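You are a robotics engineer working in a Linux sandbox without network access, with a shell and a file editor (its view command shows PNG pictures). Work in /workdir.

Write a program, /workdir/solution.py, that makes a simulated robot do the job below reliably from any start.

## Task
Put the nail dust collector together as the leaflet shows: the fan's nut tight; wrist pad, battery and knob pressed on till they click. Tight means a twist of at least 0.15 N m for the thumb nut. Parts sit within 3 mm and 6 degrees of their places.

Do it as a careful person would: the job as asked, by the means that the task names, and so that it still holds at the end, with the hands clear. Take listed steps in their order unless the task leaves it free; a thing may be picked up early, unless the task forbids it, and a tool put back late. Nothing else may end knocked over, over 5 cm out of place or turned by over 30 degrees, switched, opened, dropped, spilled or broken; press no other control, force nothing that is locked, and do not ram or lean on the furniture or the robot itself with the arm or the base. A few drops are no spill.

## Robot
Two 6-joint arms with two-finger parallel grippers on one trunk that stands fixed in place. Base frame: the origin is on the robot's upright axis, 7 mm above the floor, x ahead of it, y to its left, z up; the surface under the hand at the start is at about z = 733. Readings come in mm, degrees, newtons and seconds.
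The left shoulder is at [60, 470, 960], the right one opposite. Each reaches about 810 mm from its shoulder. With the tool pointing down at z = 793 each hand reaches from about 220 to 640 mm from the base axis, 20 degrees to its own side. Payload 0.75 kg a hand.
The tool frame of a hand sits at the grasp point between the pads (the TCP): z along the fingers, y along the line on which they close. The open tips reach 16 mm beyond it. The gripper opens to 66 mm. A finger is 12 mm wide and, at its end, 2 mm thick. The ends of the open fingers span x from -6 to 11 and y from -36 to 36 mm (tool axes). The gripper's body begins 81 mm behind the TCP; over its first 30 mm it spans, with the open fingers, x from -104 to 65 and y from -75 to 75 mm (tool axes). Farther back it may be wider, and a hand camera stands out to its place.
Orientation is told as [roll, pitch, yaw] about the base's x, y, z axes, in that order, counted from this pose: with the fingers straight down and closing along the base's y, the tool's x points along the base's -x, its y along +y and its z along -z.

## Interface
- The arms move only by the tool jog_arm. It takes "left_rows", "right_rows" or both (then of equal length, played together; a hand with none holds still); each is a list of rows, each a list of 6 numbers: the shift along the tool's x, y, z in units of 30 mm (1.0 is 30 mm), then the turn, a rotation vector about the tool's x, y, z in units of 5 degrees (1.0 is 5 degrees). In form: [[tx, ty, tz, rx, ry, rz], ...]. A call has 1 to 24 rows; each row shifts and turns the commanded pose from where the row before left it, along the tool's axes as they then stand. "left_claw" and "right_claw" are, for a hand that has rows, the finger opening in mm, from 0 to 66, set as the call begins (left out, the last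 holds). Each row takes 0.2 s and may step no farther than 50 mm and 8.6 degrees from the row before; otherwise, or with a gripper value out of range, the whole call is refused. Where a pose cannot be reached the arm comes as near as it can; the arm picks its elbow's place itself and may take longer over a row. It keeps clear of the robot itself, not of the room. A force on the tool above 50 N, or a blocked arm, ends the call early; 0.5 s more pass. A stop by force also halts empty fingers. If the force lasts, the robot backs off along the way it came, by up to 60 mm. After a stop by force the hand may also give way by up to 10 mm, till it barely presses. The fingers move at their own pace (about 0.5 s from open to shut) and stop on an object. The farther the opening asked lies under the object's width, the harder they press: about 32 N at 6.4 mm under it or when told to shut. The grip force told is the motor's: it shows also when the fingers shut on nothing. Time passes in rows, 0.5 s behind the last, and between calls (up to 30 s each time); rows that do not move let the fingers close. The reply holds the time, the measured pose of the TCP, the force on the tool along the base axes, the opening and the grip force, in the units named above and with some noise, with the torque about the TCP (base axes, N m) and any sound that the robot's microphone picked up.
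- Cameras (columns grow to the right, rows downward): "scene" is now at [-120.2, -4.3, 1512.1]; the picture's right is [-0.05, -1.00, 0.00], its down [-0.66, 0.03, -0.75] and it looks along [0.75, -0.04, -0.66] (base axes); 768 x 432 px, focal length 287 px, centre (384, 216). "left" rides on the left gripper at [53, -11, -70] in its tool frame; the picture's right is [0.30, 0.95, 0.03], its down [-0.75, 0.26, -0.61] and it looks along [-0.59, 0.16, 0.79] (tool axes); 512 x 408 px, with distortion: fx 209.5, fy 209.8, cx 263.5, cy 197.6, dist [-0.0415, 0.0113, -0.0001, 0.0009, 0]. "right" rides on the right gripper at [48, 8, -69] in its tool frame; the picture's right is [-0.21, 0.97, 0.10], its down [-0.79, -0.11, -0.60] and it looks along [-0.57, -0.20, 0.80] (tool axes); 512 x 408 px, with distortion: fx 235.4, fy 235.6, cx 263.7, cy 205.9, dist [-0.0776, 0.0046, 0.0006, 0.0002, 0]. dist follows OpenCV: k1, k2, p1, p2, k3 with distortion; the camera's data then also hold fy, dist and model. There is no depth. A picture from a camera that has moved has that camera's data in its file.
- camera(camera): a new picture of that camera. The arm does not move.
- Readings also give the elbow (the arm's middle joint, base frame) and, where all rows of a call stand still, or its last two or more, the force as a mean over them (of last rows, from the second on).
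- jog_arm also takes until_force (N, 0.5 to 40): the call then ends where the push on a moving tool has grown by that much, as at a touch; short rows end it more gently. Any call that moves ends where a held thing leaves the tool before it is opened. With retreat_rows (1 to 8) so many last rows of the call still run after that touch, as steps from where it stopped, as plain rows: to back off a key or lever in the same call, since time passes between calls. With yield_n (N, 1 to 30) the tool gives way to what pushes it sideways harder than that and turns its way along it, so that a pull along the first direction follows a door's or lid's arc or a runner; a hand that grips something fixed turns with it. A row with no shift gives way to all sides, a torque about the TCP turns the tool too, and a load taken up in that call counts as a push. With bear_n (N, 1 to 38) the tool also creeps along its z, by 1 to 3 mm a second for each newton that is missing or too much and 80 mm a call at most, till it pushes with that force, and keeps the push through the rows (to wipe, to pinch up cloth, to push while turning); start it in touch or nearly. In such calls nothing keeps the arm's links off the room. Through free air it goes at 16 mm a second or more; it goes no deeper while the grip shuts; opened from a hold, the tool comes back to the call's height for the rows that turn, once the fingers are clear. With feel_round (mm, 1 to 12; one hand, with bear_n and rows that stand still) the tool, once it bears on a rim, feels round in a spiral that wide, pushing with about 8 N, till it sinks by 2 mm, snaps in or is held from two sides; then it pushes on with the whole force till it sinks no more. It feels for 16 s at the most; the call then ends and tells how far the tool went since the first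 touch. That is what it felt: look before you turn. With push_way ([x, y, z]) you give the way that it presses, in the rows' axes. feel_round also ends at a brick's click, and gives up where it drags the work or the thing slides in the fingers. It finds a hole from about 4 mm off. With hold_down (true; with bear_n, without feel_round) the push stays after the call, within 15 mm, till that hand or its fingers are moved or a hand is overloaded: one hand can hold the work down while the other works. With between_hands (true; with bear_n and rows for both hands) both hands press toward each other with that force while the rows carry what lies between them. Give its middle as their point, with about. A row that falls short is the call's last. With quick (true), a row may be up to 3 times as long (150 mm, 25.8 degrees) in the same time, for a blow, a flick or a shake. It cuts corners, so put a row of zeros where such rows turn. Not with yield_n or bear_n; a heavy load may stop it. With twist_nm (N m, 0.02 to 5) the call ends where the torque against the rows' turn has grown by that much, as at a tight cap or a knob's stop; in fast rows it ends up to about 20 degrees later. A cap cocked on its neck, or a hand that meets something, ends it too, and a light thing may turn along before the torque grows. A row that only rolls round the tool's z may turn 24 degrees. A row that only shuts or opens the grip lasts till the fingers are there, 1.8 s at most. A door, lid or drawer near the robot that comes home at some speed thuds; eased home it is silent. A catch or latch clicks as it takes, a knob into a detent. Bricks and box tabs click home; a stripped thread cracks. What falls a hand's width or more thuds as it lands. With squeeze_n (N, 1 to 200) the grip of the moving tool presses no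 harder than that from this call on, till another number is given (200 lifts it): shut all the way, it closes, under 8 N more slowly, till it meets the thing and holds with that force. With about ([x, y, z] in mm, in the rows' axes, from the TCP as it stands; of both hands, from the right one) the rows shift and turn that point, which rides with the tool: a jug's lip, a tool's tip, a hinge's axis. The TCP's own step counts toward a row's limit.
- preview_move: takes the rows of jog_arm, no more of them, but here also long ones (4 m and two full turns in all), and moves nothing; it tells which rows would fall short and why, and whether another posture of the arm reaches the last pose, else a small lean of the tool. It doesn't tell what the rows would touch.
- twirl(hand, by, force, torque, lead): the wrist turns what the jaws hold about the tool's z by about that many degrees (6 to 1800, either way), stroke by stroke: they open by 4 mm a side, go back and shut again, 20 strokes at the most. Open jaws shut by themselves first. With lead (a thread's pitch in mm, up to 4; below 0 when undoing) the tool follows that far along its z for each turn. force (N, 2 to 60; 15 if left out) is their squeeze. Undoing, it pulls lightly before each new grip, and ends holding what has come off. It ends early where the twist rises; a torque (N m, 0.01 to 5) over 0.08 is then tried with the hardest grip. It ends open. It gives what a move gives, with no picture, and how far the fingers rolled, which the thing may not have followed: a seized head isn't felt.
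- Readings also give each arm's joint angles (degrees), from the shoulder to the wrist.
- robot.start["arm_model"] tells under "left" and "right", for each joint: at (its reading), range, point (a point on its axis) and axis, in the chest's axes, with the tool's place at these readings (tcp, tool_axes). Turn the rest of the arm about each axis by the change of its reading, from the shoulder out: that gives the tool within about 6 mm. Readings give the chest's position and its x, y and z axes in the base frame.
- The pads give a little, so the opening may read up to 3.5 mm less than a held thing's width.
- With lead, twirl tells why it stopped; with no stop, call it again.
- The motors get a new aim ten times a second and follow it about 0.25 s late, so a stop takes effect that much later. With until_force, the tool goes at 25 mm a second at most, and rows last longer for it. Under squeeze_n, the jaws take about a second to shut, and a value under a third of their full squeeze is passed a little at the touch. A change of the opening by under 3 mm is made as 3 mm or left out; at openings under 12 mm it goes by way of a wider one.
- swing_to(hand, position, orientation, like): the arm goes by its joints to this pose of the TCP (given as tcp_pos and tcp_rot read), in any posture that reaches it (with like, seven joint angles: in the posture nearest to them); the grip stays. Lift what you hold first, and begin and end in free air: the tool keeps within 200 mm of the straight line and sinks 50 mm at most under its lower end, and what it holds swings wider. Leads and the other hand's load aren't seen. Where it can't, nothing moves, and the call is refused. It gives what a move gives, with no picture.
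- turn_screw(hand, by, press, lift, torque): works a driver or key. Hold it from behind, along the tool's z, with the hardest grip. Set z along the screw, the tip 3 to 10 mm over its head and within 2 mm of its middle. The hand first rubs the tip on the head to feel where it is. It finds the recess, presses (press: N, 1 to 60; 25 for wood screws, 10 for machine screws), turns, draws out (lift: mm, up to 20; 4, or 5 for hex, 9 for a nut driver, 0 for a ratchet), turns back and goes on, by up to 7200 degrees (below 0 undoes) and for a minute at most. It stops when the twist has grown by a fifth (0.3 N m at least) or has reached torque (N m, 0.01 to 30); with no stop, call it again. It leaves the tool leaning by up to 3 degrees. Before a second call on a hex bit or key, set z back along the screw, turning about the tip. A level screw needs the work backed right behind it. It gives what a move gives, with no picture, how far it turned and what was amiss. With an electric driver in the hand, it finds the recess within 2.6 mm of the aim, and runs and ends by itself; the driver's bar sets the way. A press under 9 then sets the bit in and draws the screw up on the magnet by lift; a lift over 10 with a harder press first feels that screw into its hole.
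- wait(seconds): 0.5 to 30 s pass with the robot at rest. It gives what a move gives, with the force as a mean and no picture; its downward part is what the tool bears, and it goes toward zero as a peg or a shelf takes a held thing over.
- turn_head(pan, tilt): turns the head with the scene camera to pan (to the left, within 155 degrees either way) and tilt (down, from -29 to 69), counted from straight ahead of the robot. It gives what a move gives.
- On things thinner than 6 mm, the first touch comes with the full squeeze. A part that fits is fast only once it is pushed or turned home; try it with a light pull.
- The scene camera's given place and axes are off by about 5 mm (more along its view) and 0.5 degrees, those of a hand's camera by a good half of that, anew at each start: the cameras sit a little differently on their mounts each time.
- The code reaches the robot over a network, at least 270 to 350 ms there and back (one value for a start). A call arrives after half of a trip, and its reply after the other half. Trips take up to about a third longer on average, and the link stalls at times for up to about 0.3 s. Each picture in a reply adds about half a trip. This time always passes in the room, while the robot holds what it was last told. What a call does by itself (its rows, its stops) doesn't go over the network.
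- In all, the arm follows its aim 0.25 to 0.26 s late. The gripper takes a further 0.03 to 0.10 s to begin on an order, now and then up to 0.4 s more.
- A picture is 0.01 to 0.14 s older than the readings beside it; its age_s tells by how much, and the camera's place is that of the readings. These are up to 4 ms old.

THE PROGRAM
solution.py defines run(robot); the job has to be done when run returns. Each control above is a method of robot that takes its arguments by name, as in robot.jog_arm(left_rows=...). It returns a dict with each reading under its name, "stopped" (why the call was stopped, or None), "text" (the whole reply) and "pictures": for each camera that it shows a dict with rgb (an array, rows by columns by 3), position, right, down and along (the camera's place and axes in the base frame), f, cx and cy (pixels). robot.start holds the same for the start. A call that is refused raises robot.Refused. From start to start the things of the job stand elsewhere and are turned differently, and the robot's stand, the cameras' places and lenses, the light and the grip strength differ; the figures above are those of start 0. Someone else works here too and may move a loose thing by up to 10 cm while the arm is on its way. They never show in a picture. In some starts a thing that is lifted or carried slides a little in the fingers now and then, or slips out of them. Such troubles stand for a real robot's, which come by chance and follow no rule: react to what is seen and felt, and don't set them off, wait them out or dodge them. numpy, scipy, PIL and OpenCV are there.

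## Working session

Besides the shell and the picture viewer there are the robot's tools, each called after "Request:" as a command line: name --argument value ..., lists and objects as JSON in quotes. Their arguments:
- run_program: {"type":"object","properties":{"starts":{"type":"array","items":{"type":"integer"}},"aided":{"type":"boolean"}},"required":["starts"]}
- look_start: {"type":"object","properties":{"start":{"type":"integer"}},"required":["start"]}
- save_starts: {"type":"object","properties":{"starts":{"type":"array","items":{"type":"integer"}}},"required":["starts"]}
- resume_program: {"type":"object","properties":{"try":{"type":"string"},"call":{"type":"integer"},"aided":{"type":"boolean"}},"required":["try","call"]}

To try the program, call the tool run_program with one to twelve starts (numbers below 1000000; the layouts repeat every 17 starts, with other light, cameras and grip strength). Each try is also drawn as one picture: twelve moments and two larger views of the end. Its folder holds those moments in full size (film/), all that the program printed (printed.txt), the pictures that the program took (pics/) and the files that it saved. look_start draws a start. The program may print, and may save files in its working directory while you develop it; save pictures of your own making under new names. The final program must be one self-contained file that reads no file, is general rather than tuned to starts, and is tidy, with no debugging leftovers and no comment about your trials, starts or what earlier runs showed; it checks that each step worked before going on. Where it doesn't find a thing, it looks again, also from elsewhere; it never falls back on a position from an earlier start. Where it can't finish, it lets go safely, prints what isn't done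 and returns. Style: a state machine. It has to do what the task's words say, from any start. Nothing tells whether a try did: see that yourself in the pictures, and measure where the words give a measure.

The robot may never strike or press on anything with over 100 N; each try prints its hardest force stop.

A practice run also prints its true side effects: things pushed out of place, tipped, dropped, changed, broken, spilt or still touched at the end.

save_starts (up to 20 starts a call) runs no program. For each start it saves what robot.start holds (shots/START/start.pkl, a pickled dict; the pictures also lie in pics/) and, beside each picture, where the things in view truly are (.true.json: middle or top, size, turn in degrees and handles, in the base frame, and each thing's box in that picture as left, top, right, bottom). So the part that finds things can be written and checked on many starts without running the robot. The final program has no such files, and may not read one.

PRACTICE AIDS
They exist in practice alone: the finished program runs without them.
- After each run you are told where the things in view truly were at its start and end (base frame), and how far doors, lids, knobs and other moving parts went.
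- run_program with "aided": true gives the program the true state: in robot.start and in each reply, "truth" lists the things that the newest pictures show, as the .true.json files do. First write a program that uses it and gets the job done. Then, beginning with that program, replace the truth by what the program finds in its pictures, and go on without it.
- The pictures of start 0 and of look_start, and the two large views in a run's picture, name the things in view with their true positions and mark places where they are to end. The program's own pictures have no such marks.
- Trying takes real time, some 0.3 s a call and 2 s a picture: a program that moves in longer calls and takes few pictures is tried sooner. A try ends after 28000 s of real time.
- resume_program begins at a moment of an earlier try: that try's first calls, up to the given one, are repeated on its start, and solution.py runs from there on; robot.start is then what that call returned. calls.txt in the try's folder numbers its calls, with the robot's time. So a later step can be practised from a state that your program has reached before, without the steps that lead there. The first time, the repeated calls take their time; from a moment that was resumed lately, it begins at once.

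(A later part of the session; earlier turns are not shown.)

View /workdir/pics/ov0.png

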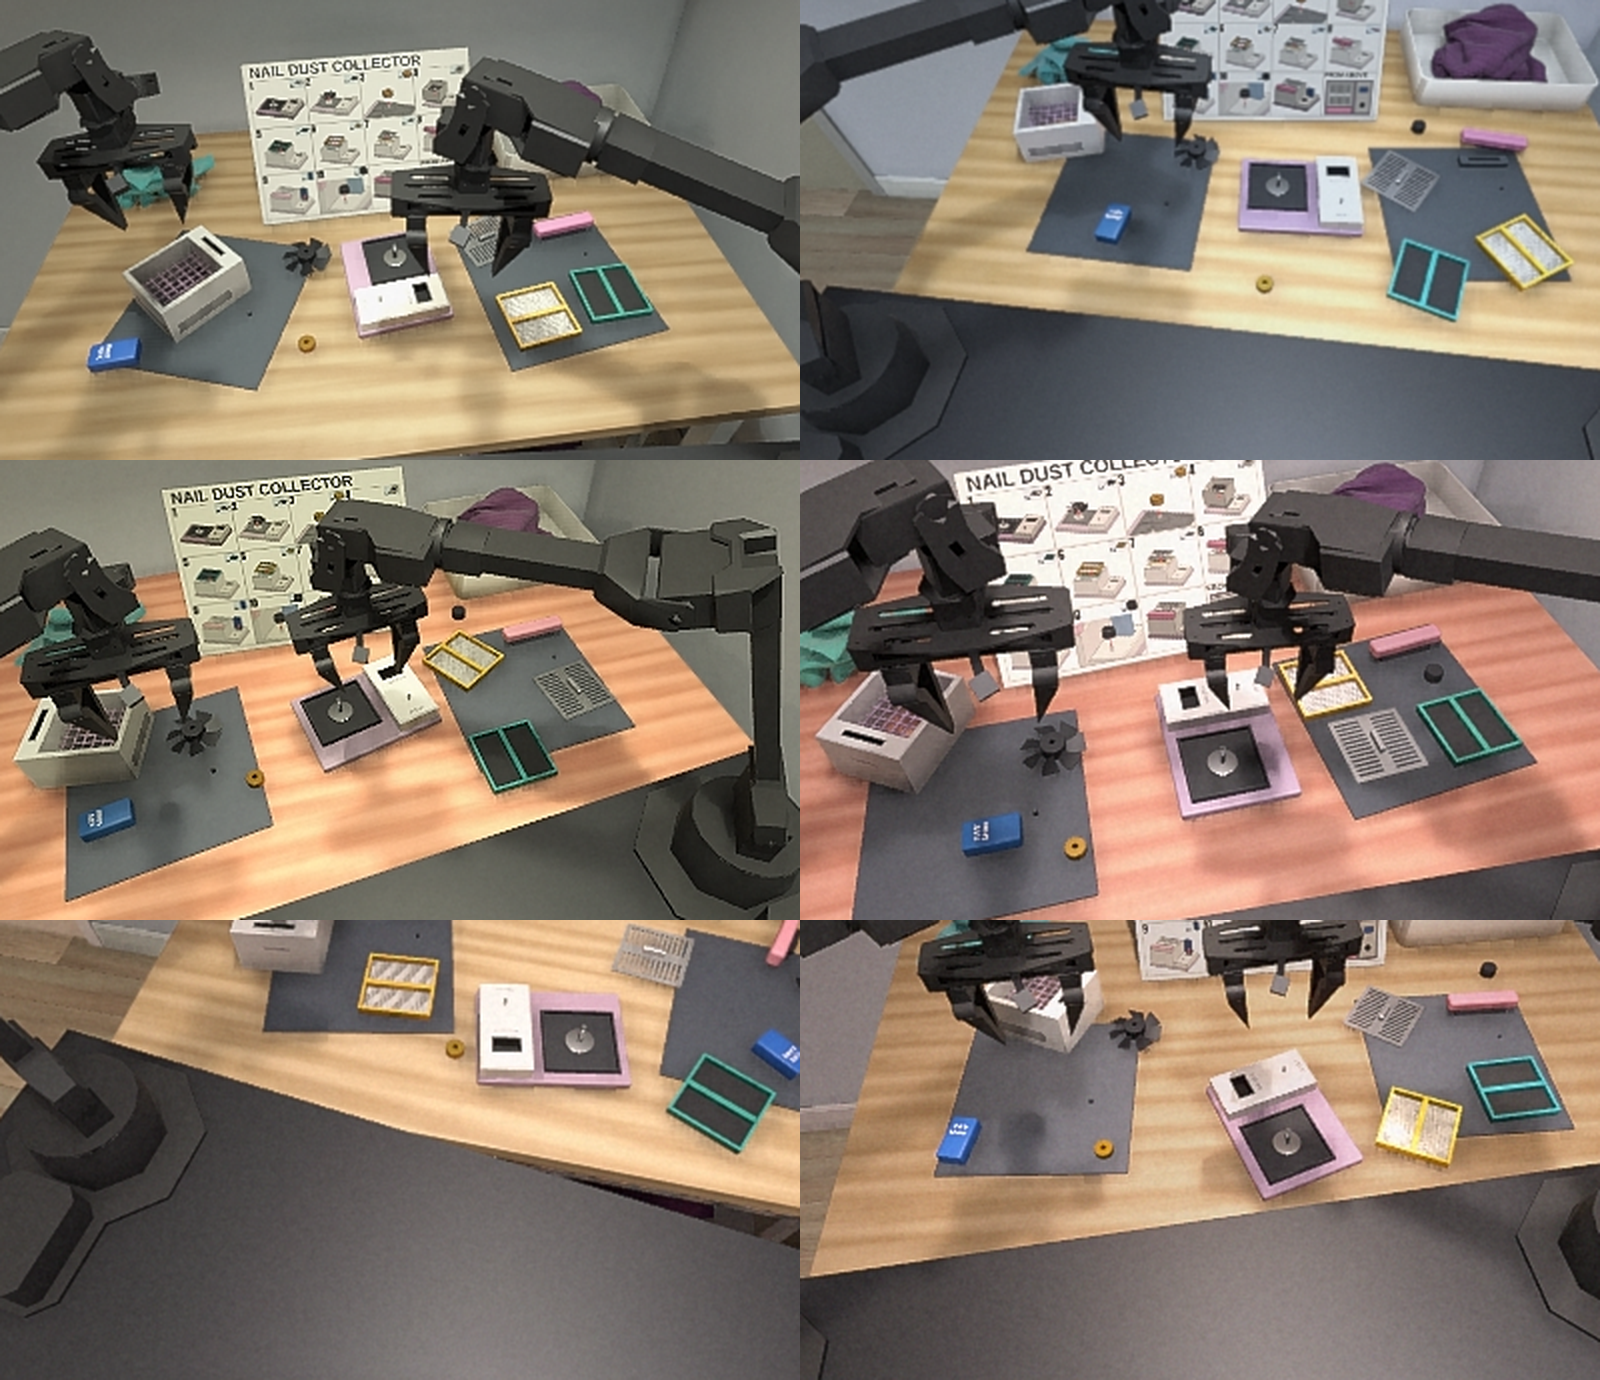

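View /workdir/pics/ov6.png

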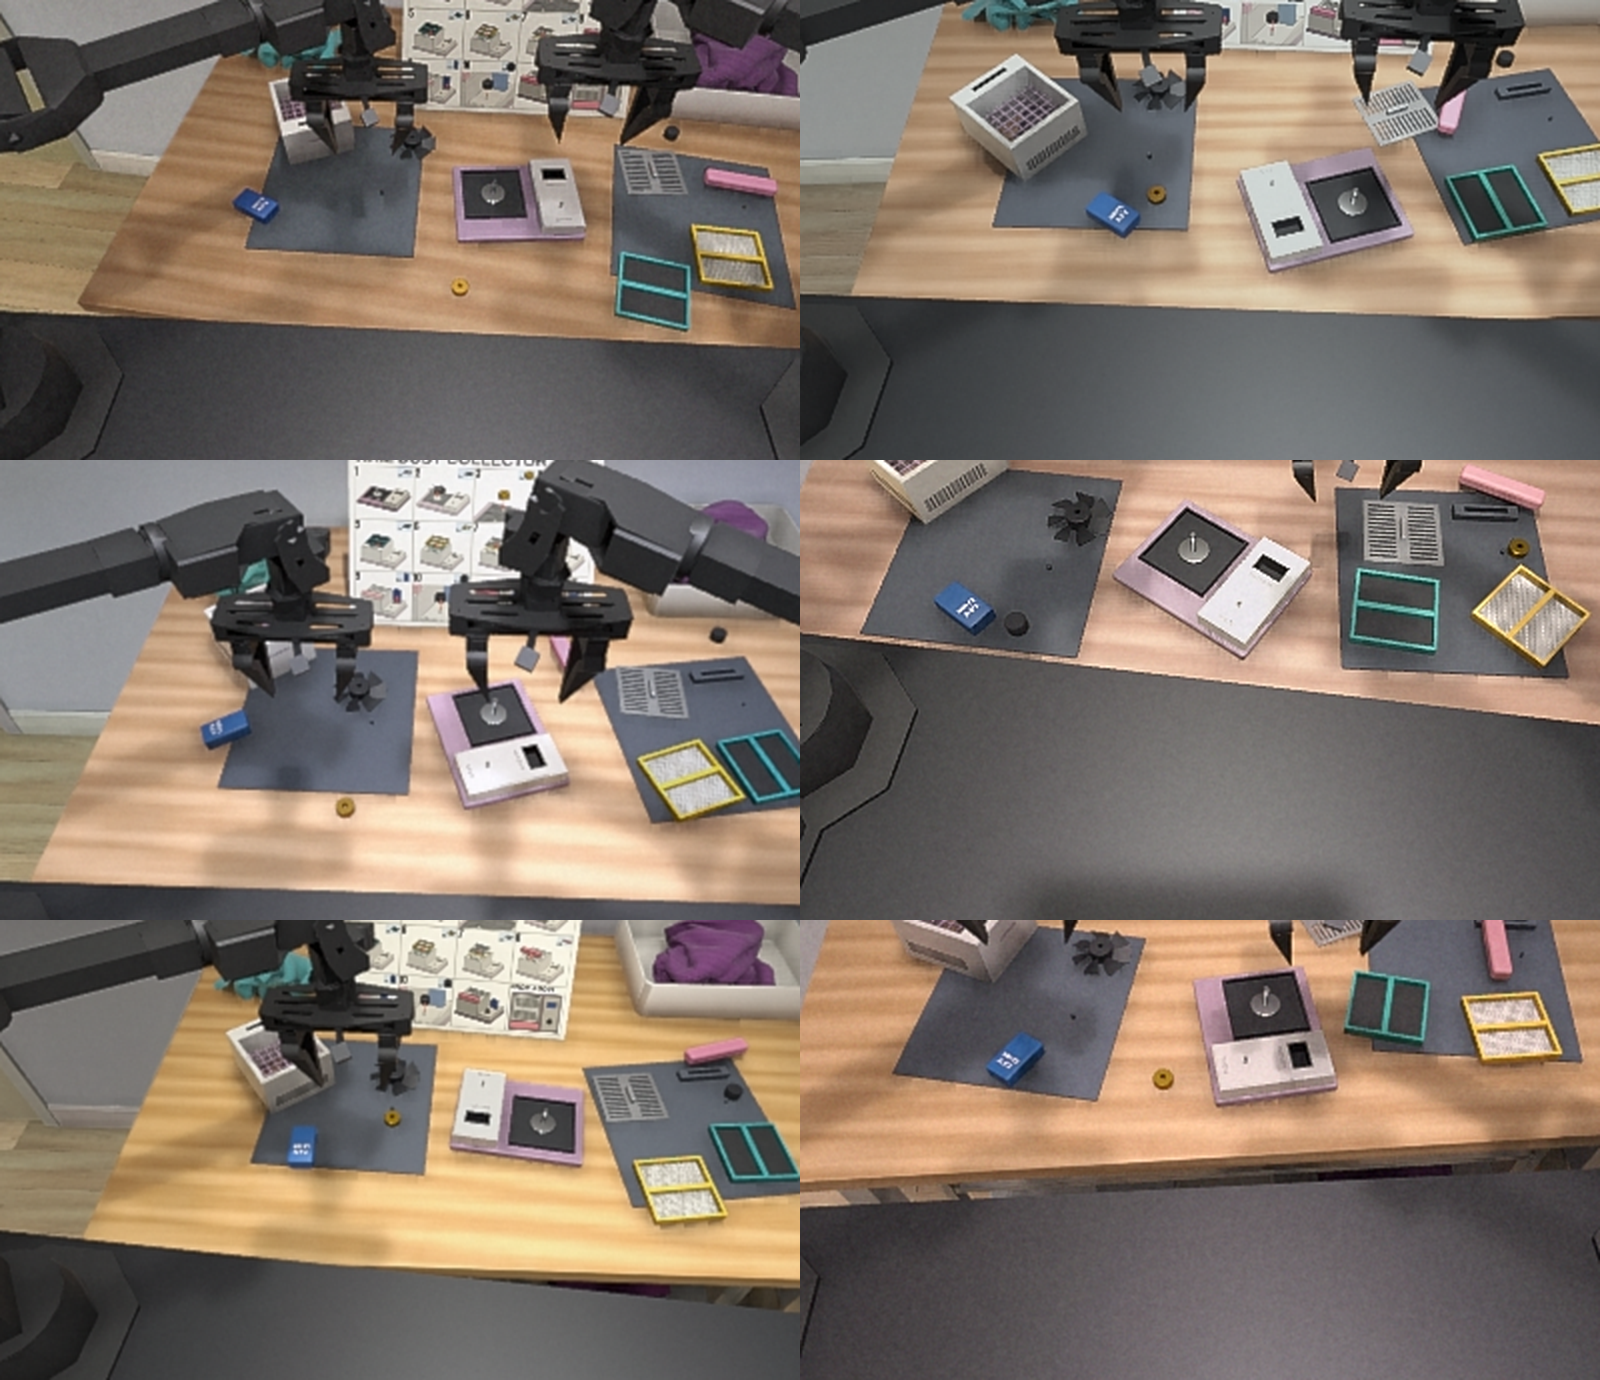

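```bash
cd /workdir; python3 -c "
import json,collections
D=collections.defaultdict(list)
for i in range(20):
    T={}
    for c in ('scene','left','right'):
        for t in json.load(open(f'shots/{i}/pics/000_{c}.true.json'))['things']:
            t.pop('box',None); T[t['name']]=t
    for n,t in T.items(): D[n].append((i,t))
for n,l in D.items():
    print(n)
    for i,t in l: print('  ',i,[int(x) for x in t['centre']],[int(x) for x in t['size']],t['yaw'],t['tilt'],[int(x) for x in t['foot_top_z']],{k:v for k,v in t.items() if k not in ('name','centre','size','yaw','tilt','foot_top_z')} or '')
"
```

```text
dust collector base
   0 [526, 29, 759] [207, 157, 53] -168.0 0 [733, 786] 
   1 [479, -39, 763] [207, 157, 53] -87.0 0 [736, 789] 
   2 [494, -124, 763] [211, 160, 54] -80.0 0 [735, 790] 
   3 [443, -115, 770] [202, 153, 52] 3.0 0 [744, 796] 
   4 [421, 33, 766] [206, 156, 53] 107.0 0 [740, 793] 
   5 [350, -159, 763] [202, 153, 52] 15.0 0 [737, 789] 
   6 [449, -117, 770] [200, 152, 52] -86.0 0 [745, 796] 
   7 [368, -100, 772] [201, 152, 52] 108.0 0 [746, 798] 
   8 [458, -79, 757] [204, 155, 53] -163.0 0 [731, 784] 
   9 [370, 97, 768] [210, 160, 54] -118.0 0 [741, 795] 
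   10 [500, -65, 765] [205, 156, 53] 86.0 0 [739, 792] 
   11 [438, -78, 765] [204, 155, 52] -174.0 0 [739, 791] 
   12 [546, -40, 770] [208, 158, 54] -85.0 0 [743, 797] 
   13 [416, -9, 769] [213, 162, 55] 179.0 0 [742, 797] 
   14 [457, -75, 769] [206, 156, 53] -79.0 0 [743, 796] 
   15 [458, -110, 762] [203, 154, 52] -177.0 0 [736, 788] 
   16 [420, -72, 765] [203, 154, 52] 175.0 0 [739, 791] 
   17 [526, 29, 759] [207, 157, 53] -168.0 0 [733, 786] 
   18 [479, -39, 763] [207, 157, 53] -87.0 0 [736, 789] 
   19 [494, -124, 763] [211, 160, 54] -80.0 0 [735, 790] 
black fan rotor
   0 [584, 183, 748] [87, 88, 19] -47.0 0 [738, 758] 
   1 [563, 155, 751] [87, 88, 19] 128.0 0 [742, 761] 
   2 [542, 151, 751] [89, 89, 20] -104.0 0 [741, 761] 
   3 [472, 108, 759] [85, 86, 19] 43.0 0 [750, 769] 
   4 [640, -331, 755] [87, 87, 19] -89.0 0 [746, 765] 
   5 [562, 35, 752] [85, 85, 19] 172.0 0 [743, 762] 
   6 [574, 60, 759] [84, 85, 19] -68.0 0 [750, 769] 
   7 [578, 143, 761] [84, 85, 19] 144.0 0 [752, 770] 
   8 [546, 130, 746] [86, 87, 19] -13.0 0 [737, 756] 
   9 [439, 290, 757] [88, 89, 19] -79.0 0 [747, 766] 
   10 [572, 149, 754] [86, 87, 19] 71.0 0 [745, 764] 
   11 [592, 137, 754] [86, 86, 19] -125.0 0 [744, 763] 
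   12 [639, 132, 759] [87, 88, 19] 35.0 0 [749, 768] 
   13 [539, 185, 758] [89, 90, 20] 82.0 0 [748, 768] 
   14 [522, 126, 758] [87, 87, 19] -4.0 0 [749, 768] 
   15 [457, 124, 751] [85, 86, 19] -11.0 0 [742, 760] 
   16 [573, 52, 754] [85, 86, 19] 19.0 0 [745, 763] 
   17 [584, 183, 748] [87, 88, 19] -47.0 0 [738, 758] 
   18 [563, 155, 751] [87, 88, 19] 128.0 0 [742, 761] 
   19 [542, 151, 751] [89, 89, 20] -104.0 0 [741, 761] 
white fan duct
   0 [508, 364, 777] [121, 144, 77] 47.0 0 [738, 815] 
   1 [584, 414, 779] [121, 144, 77] 15.0 3 [736, 821] 
   2 [560, 300, 780] [123, 146, 78] 168.0 0 [741, 819] 
   3 [520, 298, 787] [118, 140, 75] -117.0 0 [750, 825] 
   4 [485, 457, 784] [120, 143, 76] -76.0 0 [746, 822] 
   5 [618, 172, 780] [118, 140, 75] -30.0 3 [737, 822] 
   6 [599, 241, 787] [117, 139, 74] -68.0 0 [750, 824] 
   7 [488, 333, 789] [117, 139, 74] 140.0 0 [752, 826] 
   8 [641, 305, 773] [119, 142, 76] -51.0 3 [731, 814] 
   9 [501, 506, 784] [123, 146, 78] 54.0 4 [741, 828] 
   10 [561, 340, 783] [120, 143, 76] 131.0 0 [744, 821] 
   11 [630, 324, 782] [119, 142, 76] -26.0 0 [744, 820] 
   12 [642, 370, 788] [121, 144, 77] -41.0 0 [749, 826] 
   13 [462, 372, 787] [124, 148, 79] -76.0 0 [748, 827] 
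   14 [481, 379, 785] [120, 143, 76] 25.0 3 [743, 827] 
   15 [498, 362, 778] [118, 141, 75] 75.0 4 [736, 821] 
   16 [610, 270, 781] [118, 141, 75] -59.0 3 [739, 823] 
   17 [508, 364, 777] [121, 144, 77] 47.0 0 [738, 815] 
   18 [584, 414, 779] [121, 144, 77] 15.0 3 [736, 821] 
   19 [560, 300, 780] [123, 146, 78] 168.0 0 [741, 819] 
teal carbon filter
   0 [477, -335, 746] [104, 104, 15] 8.0 0 [738, 754] 
   1 [333, -243, 749] [104, 104, 15] 163.0 5 [736, 762] 
   2 [328, -319, 749] [105, 105, 16] 180.0 0 [741, 757] 
   3 [411, -445, 757] [101, 101, 15] 9.0 0 [750, 765] 
   4 [390, -204, 752] [103, 103, 15] -109.0 4 [740, 763] 
   5 [354, -504, 751] [101, 101, 15] 89.0 0 [743, 758] 
   6 [292, -309, 756] [100, 100, 15] 78.0 5 [745, 768] 
   7 [381, -331, 759] [100, 100, 15] -166.0 0 [752, 767] 
   8 [418, -465, 744] [102, 102, 15] -166.0 0 [737, 752] 
   9 [342, -139, 755] [105, 105, 16] 87.0 0 [747, 763] 
   10 [468, -423, 752] [103, 103, 15] 8.0 0 [744, 760] 
   11 [468, -247, 752] [102, 102, 15] -16.0 0 [744, 759] 
   12 [367, -254, 757] [104, 104, 15] 66.0 0 [749, 765] 
   13 [387, -208, 756] [106, 106, 16] 84.0 0 [748, 764] 
   14 [357, -456, 756] [103, 103, 15] -86.0 0 [749, 764] 
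   15 [480, -308, 749] [101, 101, 15] -173.0 0 [742, 757] 
   16 [341, -312, 752] [101, 101, 15] -162.0 0 [745, 760] 
   17 [477, -335, 746] [104, 104, 15] 8.0 0 [738, 754] 
   18 [333, -243, 749] [104, 104, 15] 163.0 5 [736, 762] 
   19 [328, -319, 749] [105, 105, 16] 180.0 0 [741, 757] 
yellow pleated filter
   0 [435, -205, 746] [104, 104, 15] 104.0 0 [738, 754] 
   1 [402, -399, 749] [104, 104, 15] -147.0 0 [742, 757] 
   2 [549, -323, 749] [105, 105, 16] -150.0 0 [741, 757] 
   3 [517, -273, 757] [101, 101, 15] 98.0 0 [750, 765] 
   4 [437, 262, 753] [103, 103, 15] 101.0 0 [746, 761] 
   5 [312, -349, 751] [101, 101, 15] 150.0 0 [743, 758] 
   6 [355, -436, 758] [100, 100, 15] 85.0 0 [750, 765] 
   7 [425, -468, 759] [100, 100, 15] -77.0 0 [752, 767] 
   8 [392, -347, 744] [102, 102, 15] 111.0 0 [737, 752] 
   9 [356, -309, 755] [105, 105, 16] -39.0 0 [747, 763] 
   10 [387, -298, 752] [103, 103, 15] 102.0 0 [744, 760] 
   11 [425, -400, 752] [102, 102, 15] 92.0 0 [744, 759] 
   12 [411, -455, 757] [104, 104, 15] -175.0 0 [749, 765] 
   13 [401, -375, 756] [106, 106, 16] 89.0 0 [748, 764] 
   14 [506, -281, 756] [103, 103, 15] 174.0 0 [749, 764] 
   15 [375, -499, 749] [101, 101, 15] -20.0 0 [742, 757] 
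   16 [488, -329, 752] [101, 101, 15] 81.0 0 [745, 760] 
   17 [435, -205, 746] [104, 104, 15] 104.0 0 [738, 754] 
   18 [402, -399, 749] [104, 104, 15] -147.0 0 [742, 757] 
   19 [549, -323, 749] [105, 105, 16] -150.0 0 [741, 757] 
metal grille
   0 [615, -144, 746] [104, 104, 15] 116.0 0 [738, 754] 
   1 [538, -219, 749] [104, 104, 15] 148.0 0 [742, 757] 
   2 [425, -482, 749] [105, 105, 16] 6.0 0 [741, 757] 
   3 [407, -315, 757] [101, 101, 15] -174.0 0 [750, 765] 
   4 [627, -80, 751] [103, 103, 15] 86.0 3 [740, 762] 
   5 [533, -366, 751] [101, 101, 15] -40.0 0 [743, 758] 
   6 [527, -355, 758] [100, 100, 15] 2.0 0 [750, 765] 
   7 [546, -219, 758] [100, 100, 15] -69.0 5 [746, 771] 
   8 [561, -332, 744] [102, 102, 15] -5.0 0 [737, 752] 
   9 [474, -150, 755] [105, 105, 16] -177.0 0 [747, 763] 
   10 [569, -249, 752] [103, 103, 15] 10.0 0 [744, 760] 
   11 [658, -201, 749] [102, 102, 15] 110.0 3 [739, 760] 
   12 [569, -263, 757] [104, 104, 15] -21.0 0 [749, 765] 
   13 [529, -226, 756] [106, 106, 16] 96.0 0 [748, 764] 
   14 [342, -308, 756] [103, 103, 15] 107.0 0 [749, 764] 
   15 [297, -367, 749] [101, 101, 15] -93.0 0 [742, 757] 
   16 [344, -465, 752] [101, 101, 15] 163.0 0 [745, 760] 
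   17 [615, -144, 746] [104, 104, 15] 116.0 0 [738, 754] 
   18 [538, -219, 749] [104, 104, 15] 148.0 0 [742, 757] 
   19 [425, -482, 749] [105, 105, 16] 6.0 0 [741, 757] 
thumb nut
   0 [403, 164, 739] [27, 27, 12] -66.0 0 [733, 745] 
   1 [300, 8, 742] [27, 27, 12] -158.0 0 [736, 748] 
   2 [420, 68, 748] [27, 27, 13] 48.0 0 [741, 754] 
   3 [318, 83, 756] [26, 26, 12] -83.0 0 [750, 762] 
   4 [363, 153, 746] [27, 27, 12] -176.0 0 [740, 752] 
   5 [345, 93, 749] [26, 26, 12] -116.0 0 [743, 755] 
   6 [287, -28, 751] [26, 26, 12] 42.0 0 [745, 757] 
   7 [378, 127, 758] [26, 26, 12] 135.0 0 [752, 764] 
   8 [337, 128, 737] [27, 27, 12] -88.0 0 [731, 743] 
   9 [463, -304, 753] [27, 27, 13] 118.0 0 [747, 760] 
   10 [475, 138, 751] [27, 27, 12] -101.0 0 [744, 757] 
   11 [373, 52, 745] [26, 26, 12] 108.0 0 [739, 751] 
   12 [378, -19, 750] [27, 27, 13] -64.0 0 [743, 756] 
   13 [267, 64, 749] [28, 28, 13] -80.0 0 [742, 755] 
   14 [309, 56, 749] [27, 27, 12] -80.0 0 [743, 755] 
   15 [374, 65, 742] [26, 26, 12] -171.0 0 [736, 748] 
   16 [442, -438, 751] [26, 26, 12] -119.0 0 [745, 757] 
   17 [403, 164, 739] [27, 27, 12] -66.0 0 [733, 745] 
   18 [300, 8, 742] [27, 27, 12] -158.0 0 [736, 748] 
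   19 [420, 68, 748] [27, 27, 13] 48.0 0 [741, 754] 
pink wrist pad
   0 [627, -289, 756] [115, 27, 32] -76.0 0 [740, 772] 
   1 [641, -392, 757] [115, 27, 32] -96.0 0 [742, 773] 
   2 [569, -471, 759] [117, 27, 32] 90.0 0 [743, 775] 
   3 [569, -411, 767] [112, 26, 31] 100.0 0 [752, 783] 
   4 [710, -266, 758] [114, 27, 31] -12.0 91 [740, 776] 
   5 [521, -521, 760] [112, 26, 31] -95.0 0 [745, 776] 
   6 [497, -489, 765] [111, 26, 31] 79.0 0 [750, 781] 
   7 [550, -299, 767] [112, 26, 31] 161.0 0 [752, 782] 
   8 [617, -205, 747] [114, 27, 31] 14.0 0 [731, 762] 
   9 [557, -283, 763] [117, 27, 32] 70.0 0 [747, 779] 
   10 [677, -404, 760] [114, 27, 31] -68.0 0 [744, 776] 
   11 [560, -413, 760] [113, 26, 31] -6.0 1 [744, 777] 
   12 [588, -436, 765] [116, 27, 32] -104.0 0 [749, 781] 
   13 [520, -387, 765] [118, 28, 33] -139.0 2 [747, 783] 
   14 [526, -458, 766] [114, 27, 31] 92.0 0 [750, 782] 
   15 [542, -441, 759] [113, 26, 31] 97.0 0 [744, 775] 
   16 [517, -460, 762] [113, 26, 31] 90.0 0 [746, 777] 
   17 [627, -289, 756] [115, 27, 32] -76.0 0 [740, 772] 
   18 [641, -392, 757] [115, 27, 32] -96.0 0 [742, 773] 
   19 [569, -471, 759] [117, 27, 32] 90.0 0 [743, 775] 
blue battery pack
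   0 [389, 451, 750] [38, 23, 67] -170.0 90 [738, 762] 
   1 [378, 266, 753] [38, 23, 67] 81.0 91 [741, 766] 
   2 [417, 277, 753] [39, 23, 68] -174.0 90 [741, 765] 
   3 [351, 178, 761] [37, 22, 65] -177.0 91 [749, 773] 
   4 [490, -272, 757] [38, 23, 67] -30.0 91 [744, 769] 
   5 [388, 291, 754] [37, 22, 65] 73.0 91 [742, 766] 
   6 [412, 303, 761] [37, 22, 65] -26.0 91 [749, 773] 
   7 [341, 181, 763] [37, 22, 65] -32.0 91 [751, 775] 
   8 [458, 321, 747] [38, 23, 66] -155.0 98 [730, 763] 
   9 [275, 398, 759] [39, 23, 68] -30.0 91 [746, 771] 
   10 [400, 267, 756] [38, 23, 67] -83.0 91 [743, 768] 
   11 [406, 237, 756] [38, 23, 66] -126.0 91 [743, 768] 
   12 [505, 327, 761] [38, 23, 67] 91.0 91 [748, 773] 
   13 [309, 349, 760] [39, 24, 69] 123.0 91 [747, 773] 
   14 [405, 207, 760] [38, 23, 67] -177.0 91 [747, 772] 
   15 [327, 288, 753] [38, 23, 66] 33.0 91 [741, 765] 
   16 [391, 185, 756] [38, 23, 66] 0.0 91 [744, 768] 
   17 [389, 451, 750] [38, 23, 67] -170.0 90 [738, 762] 
   18 [378, 266, 753] [38, 23, 67] 81.0 91 [741, 766] 
   19 [417, 277, 753] [39, 23, 68] -174.0 91 [740, 766] 
black speed knob
   0 [690, -240, 741] [27, 27, 17] -60.0 0 [733, 750] 
   1 [679, -263, 745] [27, 27, 17] 56.0 0 [736, 753] 
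   2 [679, -365, 744] [27, 27, 18] 106.0 0 [735, 753] 
   3 [512, -436, 758] [26, 26, 17] 179.0 0 [750, 767] 
   4 [633, 258, 754] [27, 27, 17] 179.0 0 [746, 763] 
   5 [606, -573, 746] [26, 26, 17] -180.0 0 [737, 754] 
   6 [623, -409, 753] [26, 26, 17] -129.0 0 [745, 761] 
   7 [667, -406, 754] [26, 26, 17] -105.0 0 [746, 763] 
   8 [695, -477, 740] [27, 27, 17] 166.0 0 [731, 748] 
   9 [262, 329, 756] [27, 27, 18] 156.0 0 [747, 765] 
   10 [593, -421, 753] [27, 27, 17] -51.0 0 [745, 762] 
   11 [710, -404, 747] [26, 26, 17] 18.0 0 [739, 756] 
   12 [731, -353, 752] [27, 27, 17] -31.0 0 [743, 761] 
   13 [607, -313, 755] [28, 28, 18] 115.0 21 [740, 770] 
   14 [483, -465, 757] [27, 27, 17] 173.0 0 [749, 766] 
   15 [464, -503, 750] [26, 26, 17] -168.0 0 [742, 759] 
   16 [369, 54, 753] [26, 26, 17] -31.0 0 [745, 762] 
   17 [690, -240, 741] [27, 27, 17] -60.0 0 [733, 750] 
   18 [679, -263, 745] [27, 27, 17] 56.0 0 [736, 753] 
   19 [679, -365, 744] [27, 27, 18] 106.0 0 [735, 753] 
duct board
   0 [499, 330, 740] [273, 288, 14] -103.0 0 [733, 747] 
   1 [458, 260, 743] [274, 288, 14] -91.0 0 [736, 750] 
   2 [473, 203, 743] [278, 293, 15] -86.0 0 [735, 750] 
   3 [392, 202, 751] [267, 281, 14] -86.0 0 [744, 758] 
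   5 [463, 176, 744] [266, 280, 14] -98.0 0 [737, 751] 
   6 [477, 174, 752] [264, 278, 14] -91.0 0 [745, 759] 
   7 [465, 215, 753] [265, 279, 14] -89.0 0 [746, 760] 
   8 [505, 177, 738] [270, 284, 14] -91.0 0 [731, 745] 
   9 [375, 386, 748] [277, 292, 15] -90.0 0 [741, 756] 
   10 [517, 214, 746] [271, 285, 14] -88.0 0 [739, 753] 
   11 [513, 237, 746] [269, 283, 14] -102.0 0 [739, 753] 
   12 [551, 233, 751] [274, 289, 14] -90.0 0 [743, 758] 
   13 [408, 269, 749] [281, 296, 15] -86.0 0 [742, 757] 
   14 [460, 204, 750] [272, 286, 14] -85.0 0 [743, 757] 
   15 [430, 214, 743] [267, 281, 14] -90.0 0 [736, 750] 
   16 [479, 168, 746] [267, 281, 14] -96.0 0 [739, 753] 
   17 [499, 330, 740] [273, 288, 14] -103.0 0 [733, 747] 
   18 [458, 260, 743] [274, 288, 14] -91.0 0 [736, 750] 
   19 [473, 203, 743] [278, 293, 15] -86.0 0 [735, 750] 
filter board
   2 [467, -404, 745] [278, 293, 19] -90.0 0 [735, 754] 
   3 [462, -363, 753] [267, 281, 18] -81.0 0 [744, 762] 
   4 [483, 336, 749] [272, 286, 18] -72.0 0 [740, 758] 
   5 [428, -450, 746] [266, 280, 18] -95.0 0 [737, 755] 
   6 [436, -409, 753] [264, 278, 18] -100.0 0 [745, 762] 
   7 [485, -379, 755] [265, 279, 18] -76.0 0 [746, 764] 
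   9 [413, -204, 750] [277, 292, 18] -86.0 0 [741, 760] 
   11 [530, -370, 748] [269, 283, 18] -97.0 0 [739, 757] 
   12 [523, -363, 753] [274, 289, 18] -83.0 0 [743, 762] 
   13 [453, -291, 751] [281, 296, 19] -88.0 0 [742, 761] 
   14 [424, -396, 752] [272, 286, 18] -88.0 0 [743, 761] 
   15 [437, -390, 745] [267, 281, 18] -83.0 0 [736, 754] 
   16 [418, -397, 748] [267, 281, 18] -90.0 0 [739, 757] 
   17 [514, -249, 742] [273, 288, 18] -76.0 0 [733, 751] 
leaflet
   3 [715, -21, 877] [420, 193, 265] -84.0 0 [744, 1010] 
   9 [690, 127, 874] [420, 193, 265] -81.0 0 [741, 1007] 
   13 [713, -16, 875] [420, 193, 265] -86.0 0 [742, 1007] 
   14 [737, -158, 875] [420, 193, 265] -95.0 0 [743, 1008] 
   15 [719, -42, 869] [420, 193, 265] -94.0 0 [736, 1001] 
```

```bash
mkdir -p /workdir/dev; cd /workdir/dev; cat > ex_lib.py <<'EOF'
import numpy as np, pickle, time, cv2
from scipy.spatial.transform import Rotation as Rot
R0=np.diag([-1.,1,-1])
def rpy2R(r): return Rot.from_euler('xyz',r,degrees=True).as_matrix()@R0
def R2rpy(R): return Rot.from_matrix(R@R0).as_euler('xyz',degrees=True)
def rv(v): return Rot.from_rotvec(np.radians(v)).as_matrix()
def Rz(a): return rv([0,0,a])
def unit(v): v=np.array(v,float); return v/np.linalg.norm(v)
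class Ex:
    def __init__(s,robot):
        s.r=robot; s.last=robot.start; s.log=[('start',{},robot.start)]
        s.truth={}
        s.up(robot.start)
    def up(s,o):
        t=o.get('truth')
        if t:
            if isinstance(t,dict): t=t.get('things',t)
            for x in t: s.truth[x['name']]=x
    def call(s,name,**k):
        try: o=getattr(s.r,name)(**k)
        except s.r.Refused as e:
            print('REFUSED',name,e); return None
        s.log.append((name,k,o)); s.up(o)
        if 'left_tcp_pos' in o: s.last=o
        return o
    def pose(s,h): return np.array(s.last[h+'_tcp_pos']),rpy2R(s.last[h+'_tcp_rot'])
    def rel(s,h,d,dR=np.eye(3),step=30,ang=7,claw=None,still=0,**k):
        p,R=s.pose(h)
        w=Rot.from_matrix(R.T@dR@R).as_rotvec(degrees=True); d=np.array(d,float)
        n=int(max(1,np.ceil(np.linalg.norm(d)/step),np.ceil(np.linalg.norm(w)/ang)))
        rows=[]
        for i in range(n):
            Ri=R@rv(w*i/n)
            rows.append([float(x) for x in list(Ri.T@d/n/30)+list(w/n/5)])
        rows+=[[0]*6]*still
        for i in range(0,len(rows),24):
            a={h+'_rows':rows[i:i+24]}
            if claw is not None: a[h+'_claw']=claw
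            o=s.call('jog_arm',**a,**k)
        return o
    def go(s,h,P,R=None,**k):
        p,Rc=s.pose(h)
        if R is None: R=Rc
        o=s.rel(h,np.array(P)-p,R@Rc.T,**k)
        p,Rc=s.pose(h)
        print('go',h,np.round(P),'err',np.round(p-P,1),np.round(Rot.from_matrix(Rc@R.T).as_rotvec(degrees=True),1),o and o['stopped'],'F',s.last[h+'_wrist_force'],'t',s.last['time'])
        return o
    def swing(s,h,P,R):
        o=s.call('swing_to',hand=h,position=[float(x) for x in P],orientation=[float(x) for x in R2rpy(R)])
        p,Rc=s.pose(h)
        print('swing',h,np.round(P),'err',np.round(p-P,1),np.round(Rot.from_matrix(Rc@R.T).as_rotvec(degrees=True),1),o and o['stopped'],s.last[h+'_joint angles'])
        return o
    def save(s): pickle.dump(s.log,open('log.pkl','wb'))
EOF
cat > ex1.py <<'EOF'
def run(robot):
    e=Ex(robot)
    print(robot.start.get('truth'))
    t0=time.time()
    o=e.go('right',[300,-450,1050],rpy2R([0,0,0]))
    print(o['text'], list(o['pictures']), time.time()-t0)
    o=e.go('left',[300,450,1050],rpy2R([0,0,0]))
    o=e.call('camera',camera='scene'); print(o['text'],list(o), time.time()-t0)
    print(e.truth.get('leaflet'))
    for h,ys in (('left',[190,90]),('right',[-10,-90])):
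        for y in ys:
            for z,x in ((1010,720),(930,690),(860,670)):
                e.go(h,[x-40,y,z],rpy2R([0,-55,-15 if h=='left' else 15]))
                e.call('camera',camera=h)
        e.go(h,[600,y,1000],rpy2R([0,-55,0]))
        e.go(h,[300,450 if h=='left' else -450,1050],rpy2R([0,0,0]))
    print(e.truth.get('leaflet'))
    print(time.time()-t0)
    import os,sys; print(os.cpu_count(),sys.version,cv2.__version__)
    e.save()
EOF
cat ex_lib.py ex1.py > ../solution.py
```

```text
(no output)
```

Request:
run_program --starts '[0]' --aided true

```text
start 0: the program ran to its end; ended at 48 s after 31 calls; force stops 0; side effects: none; picture: runs/002_start0/film.png
truly, at the start (base frame, mm): dust collector base middle [526.0, 29.0, 759.0], turned -168.0 degrees; black fan rotor middle [584.0, 183.0, 748.0], turned -47.0 degrees; white fan duct middle [508.0, 364.0, 777.0], turned 47.0 degrees; teal carbon filter middle [477.0, -335.0, 746.0], turned 8.0 degrees; yellow pleated filter middle [435.0, -205.0, 746.0], turned 104.0 degrees; metal grille middle [615.0, -144.0, 746.0], turned 116.0 degrees; thumb nut middle [403.0, 164.0, 739.0], turned -66.0 degrees; pink wrist pad middle [627.0, -289.0, 756.0], turned -76.0 degrees; blue battery pack middle [389.0, 451.0, 750.0], turned -170.0 degrees; black speed knob middle [690.0, -240.0, 741.0], turned -60.0 degrees; duct board middle [499.0, 330.0, 740.0], turned -103.0 degrees
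truly, at the end (base frame, mm): dust collector base middle [526.0, 29.0, 759.0], turned -168.0 degrees; black fan rotor middle [584.0, 183.0, 748.0], turned -47.0 degrees; white fan duct middle [508.0, 364.0, 777.0], turned 47.0 degrees; teal carbon filter middle [477.0, -335.0, 746.0], turned 8.0 degrees; yellow pleated filter middle [435.0, -205.0, 746.0], turned 104.0 degrees; metal grille middle [615.0, -144.0, 746.0], turned 116.0 degrees; thumb nut middle [403.0, 164.0, 739.0], turned -66.0 degrees; pink wrist pad middle [627.0, -289.0, 756.0], turned -76.0 degrees; blue battery pack middle [389.0, 451.0, 750.0], turned -170.0 degrees; black speed knob middle [690.0, -240.0, 741.0], turned -60.0 degrees; duct board middle [499.0, 330.0, 740.0], turned -103.0 degrees; filter board middle [514.0, -249.0, 742.0], turned -76.0 degrees
left_finger_force: 0.0
left_joint angles: [28.4, 0.2, 0.0, 90.6, 0.1, 89.9, 28.3]
left_elbow: [113.0, 441.1, 1260.0]
right_tcp_pos: [301.8, -448.0, 1046.6]
right_tcp_rot: [0.6, 0.8, 0.2]
right_wrist_force: [4.4, 0.2, 2.4]
right_moment: [-0.02, -0.06, -0.01]
right_grip_width: 66.1
right_finger_force: 0.1
right_joint angles: [4.7, -21.5, 0.0, 114.3, 0.7, 88.0, 4.4]
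right_elbow: [6.1, -474.1, 1261.0]
right joints allow a turn about the tool's z of: [170.0, -180.0]
chest position: [-0.0, 0.1, 960.1]
chest axes: [[1.0, 0.0, 0.0], [0.0, 1.0, 0.0], [0.0, 0.0, 1.0]]
head pan, tilt: [-2.9, 41.2] [] 2.025998592376709
go left [ 300  450 1050] err [ 3.  -1.9 -2.4] [-0.4  0.2  0. ] None F [3.2, -0.4, 1.2] t 5.5
taken ['stopped', 'text', 'taken', 'truth', 'pictures'] 3.8686747550964355
None
go left [ 680  190 1010] err [-5.3  6.1  1.9] [0.4 0.6 0.3] None F [-5.4, 2.5, -0.7] t 9.9
go left [650 190 930] err [ 6.  -2.9  8.4] [-0.5 -0.9  0.1] None F [0.1, -0.3, 1.1] t 11.8
go left [630 190 860] err [ 1.  -0.8  0.1] [-0.6 -0.5 -0. ] None F [0.5, 0.4, 1.3] t 13.6
go left [ 680   90 1010] err [ -2.4  -0.6 -10.4] [ 1.4  0.4 -0.4] None F [-8.0, 6.1, -1.2] t 16.3
go left [650  90 930] err [  0.3   0.  -25.9] [1.1 1.9 0.7] None F [6.5, -5.5, -1.0] t 18.2
go left [630  90 860] err [ 2.5 -0.1  6.6] [-0.6 -0.5 -0.1] None F [4.4, -3.2, -2.5] t 19.9
go left [ 600   90 1000] err [-4.5 -1.  -9.6] [ 1.1  0.3 -0.6] None F [0.4, 0.4, -2.9] t 22.3
go left [ 300  450 1050] err [1.2 0.5 5.4] [-2.2 -1.8 -0. ] None F [3.2, 0.1, 1.5] t 26.4
go right [ 680  -10 1010] err [-36.7 -46.1   8.5] [-0.9  4.9 -1.6] None F [-3.1, -2.7, 0.2] t 31.0
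go right [650 -10 930] err [-1.3 -1.5 -2.5] [-0.1  0.5 -0. ] None F [-1.3, -2.6, 0.9] t 33.0
go right [630 -10 860] err [  0.4  -1.1 -24. ] [-1.2  1.2 -0. ] None F [5.0, 7.4, -2.3] t 34.9
go right [ 680  -90 1010] err [ -2.7   2.1 -10.4] [-0.3  0.7  0.5] None F [-0.4, 0.3, -2.4] t 37.6
go right [650 -90 930] err [ 3.5 -1.7  6. ] [ 0.5 -0.4 -0.7] None F [6.8, 6.2, -1.4] t 39.5
go right [630 -90 860] err [ 3.9  1.9 33.8] [ 1.8 -2.1  0. ] None F [1.0, 0.3, 1.3] t 41.4
go right [ 600  -90 1000] err [ -1.9   0.7 -35.1] [-2.3  2.   0.4] None F [1.1, 0.9, -2.9] t 43.5
go right [ 300 -450 1050] err [1.  1.  3.9] [ 2.  -1.9  0. ] None F [4.1, 1.6, 1.0] t 47.5
{'name': 'leaflet', 'centre': [795.0, 80.0, 865.0], 'size': [420.0, 193.0, 265.0], 'yaw': -83.0, 'tilt': 0, 'foot_top_z': [733.0, 998.0]}
32.32932448387146
2 3.13.15 (main, Aug  5 2026, 12:25:43) [GCC 15.3.0] 4.12.0
```

```bash
cd /workdir; ls -R runs/002_start0 | head -80 | tr '\n' ' '; head -c 600 runs/002_start0/calls.txt; python3 -c "
import pickle,numpy as np,cv2
L=pickle.load(open('runs/002_start0/log.pkl','rb'))
ims=[]
for n,k,o in L:
    if n=='camera' and k['camera']!='scene':
        ims.append(list(o['pictures'].values())[0]['rgb'][::-1,::-1])
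W=np.hstack([np.vstack(ims[i*3:i*3+3]) for i in range(4)])
cv2.imwrite('pics/a.png',W[:,:,::-1])
"
```

```text
runs/002_start0: calls.txt film film.png log.pkl pics printed.txt solution.py  runs/002_start0/film: 00_0s.png 01_5s.png 02_6s.png 03_6s.png 04_12s.png 05_18s.png 06_26s.png 07_33s.png 08_40s.png 09_40s.png 10_48s.png 11_48s.png  runs/002_start0/pics: 000_left.json 000_left.png 000_right.json 000_right.png 000_scene.json 000_scene.png 004_scene.json 004_scene.png 006_left.json 006_left.png 009_left.json 009_left.png 011_left.json 011_left.png 013_left.json 013_left.png 016_left.json 016_left.png 018_left.json 018_left.png 023_right.json 023_right.png 026_right.json 026_right.png 028_right.json 028_right.png 030_right.json 030_right.png 033_right.json 033_right.png 035_right.json 035_right.png 1 3.5 s jog_arm
2 5.5 s jog_arm
3 5.8 s camera
4 9.9 s jog_arm
5 10.2 s camera
6 11.8 s jog_arm
7 12.1 s camera
8 13.6 s jog_arm
9 13.9 s camera
10 16.3 s jog_arm
11 16.6 s camera
12 18.2 s jog_arm
13 18.5 s camera
14 19.9 s jog_arm
15 20.3 s camera
16 22.3 s jog_arm
17 26.4 s jog_arm
18 31.0 s jog_arm
19 31.3 s camera
20 33.0 s jog_arm
21 33.4 s camera
22 34.9 s jog_arm
23 35.2 s camera
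24 37.6 s jog_arm
25 38.0 s camera
26 39.5 s jog_arm
27 39.8 s camera
28 41.4 s jog_arm
29 41.7 s camera
30 43.5 s jog_arm
31 47.5 s jog_arm
```

View /workdir/pics/a.png

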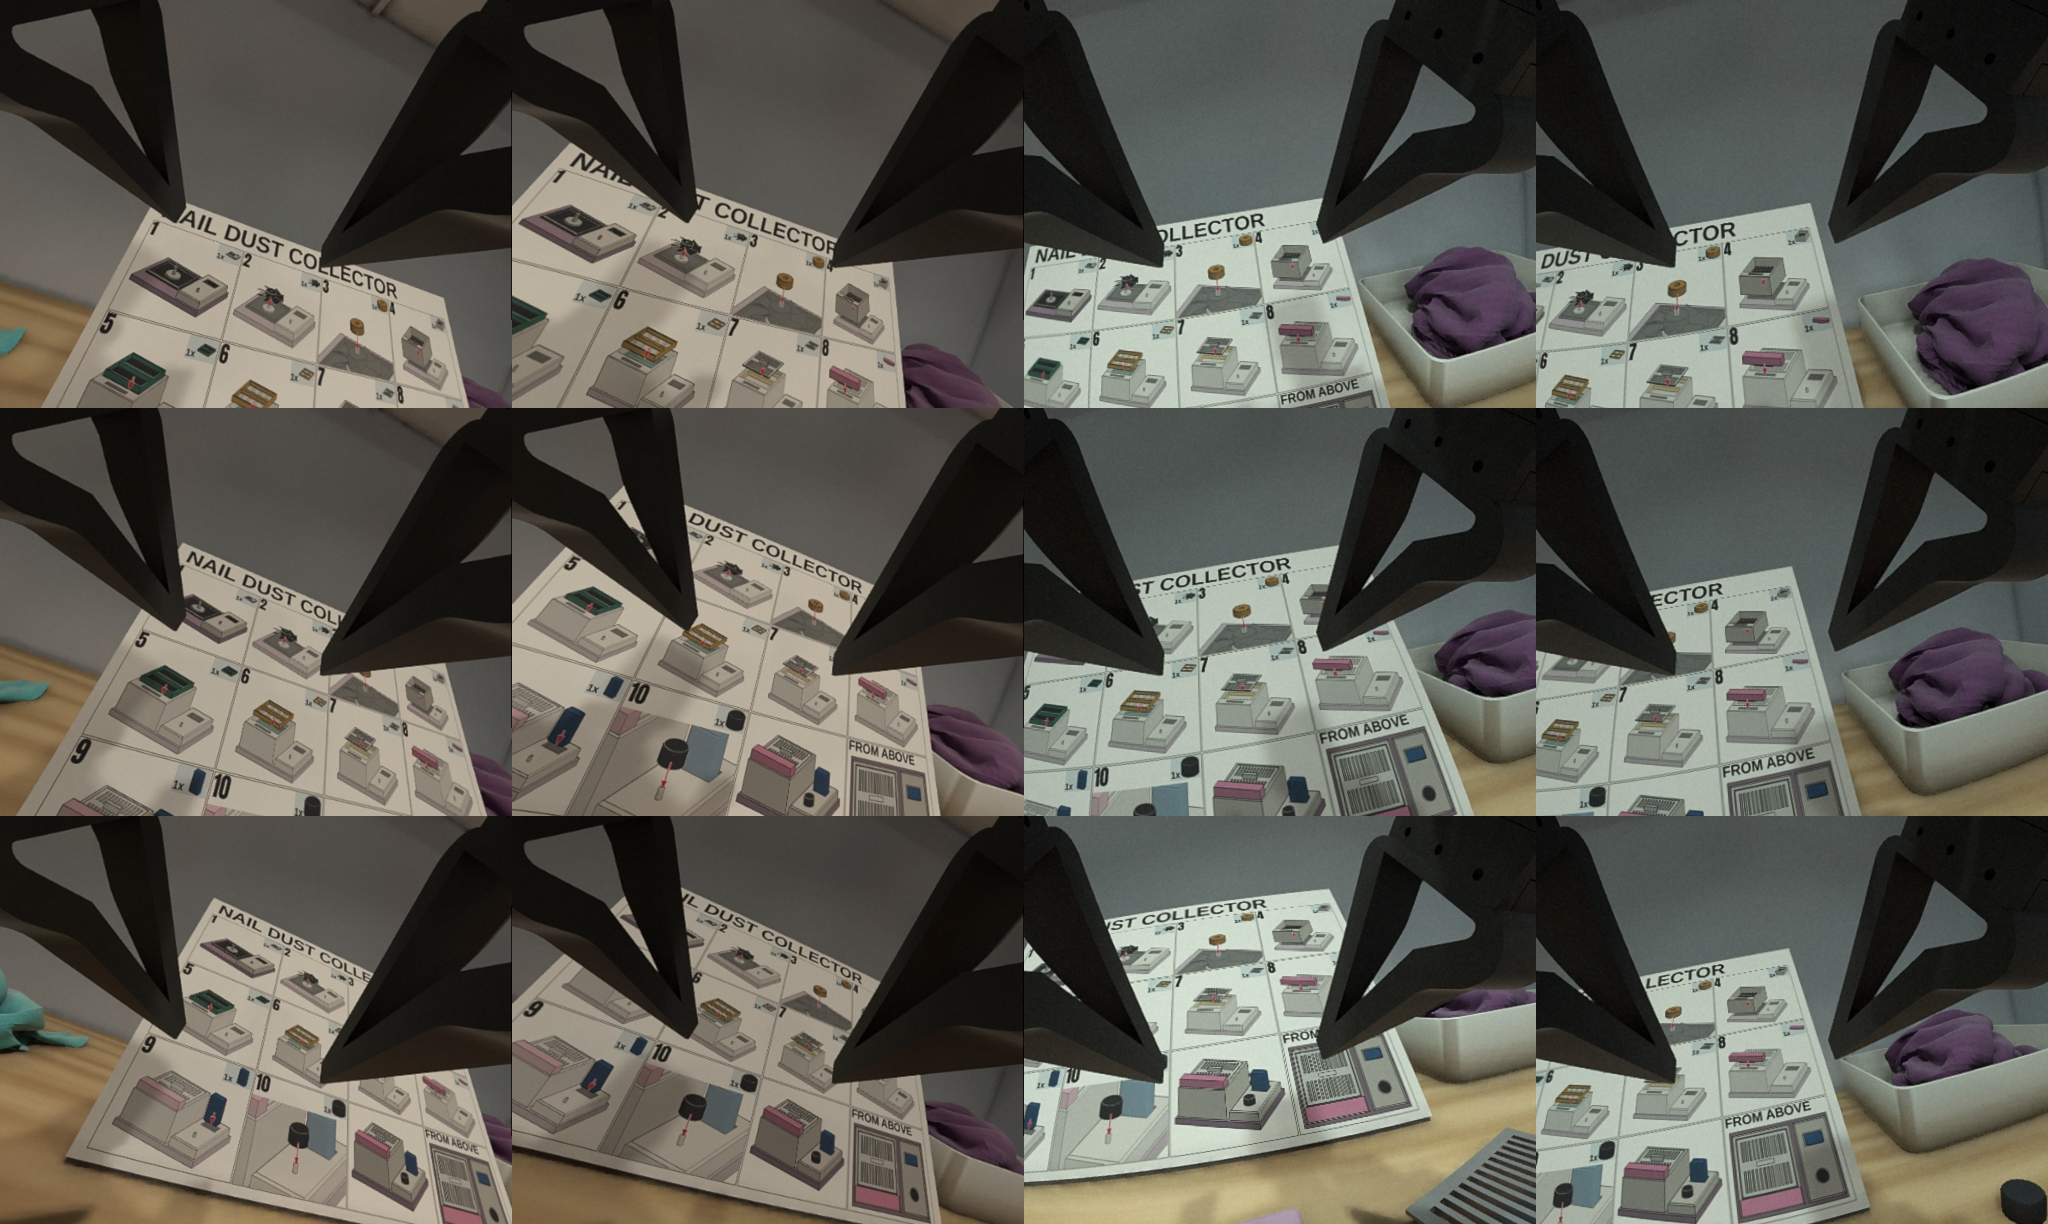

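```bash
cd /workdir; python3 -c "
import cv2,numpy as np
W=cv2.imread('pics/a.png')
def c(x,y,s=75): return cv2.resize(W[y-s:y+s,x-s:x+s],(500,500),interpolation=cv2.INTER_CUBIC)
I=np.vstack([np.hstack([c(1780,270,50),c(160,700,65),c(640,350,58)]),np.hstack([c(1665,730,55),c(1230,1090,65),c(1790,1148,75)])])
cv2.imwrite('pics/b.png',I)
"
```

```text
(no output)
```

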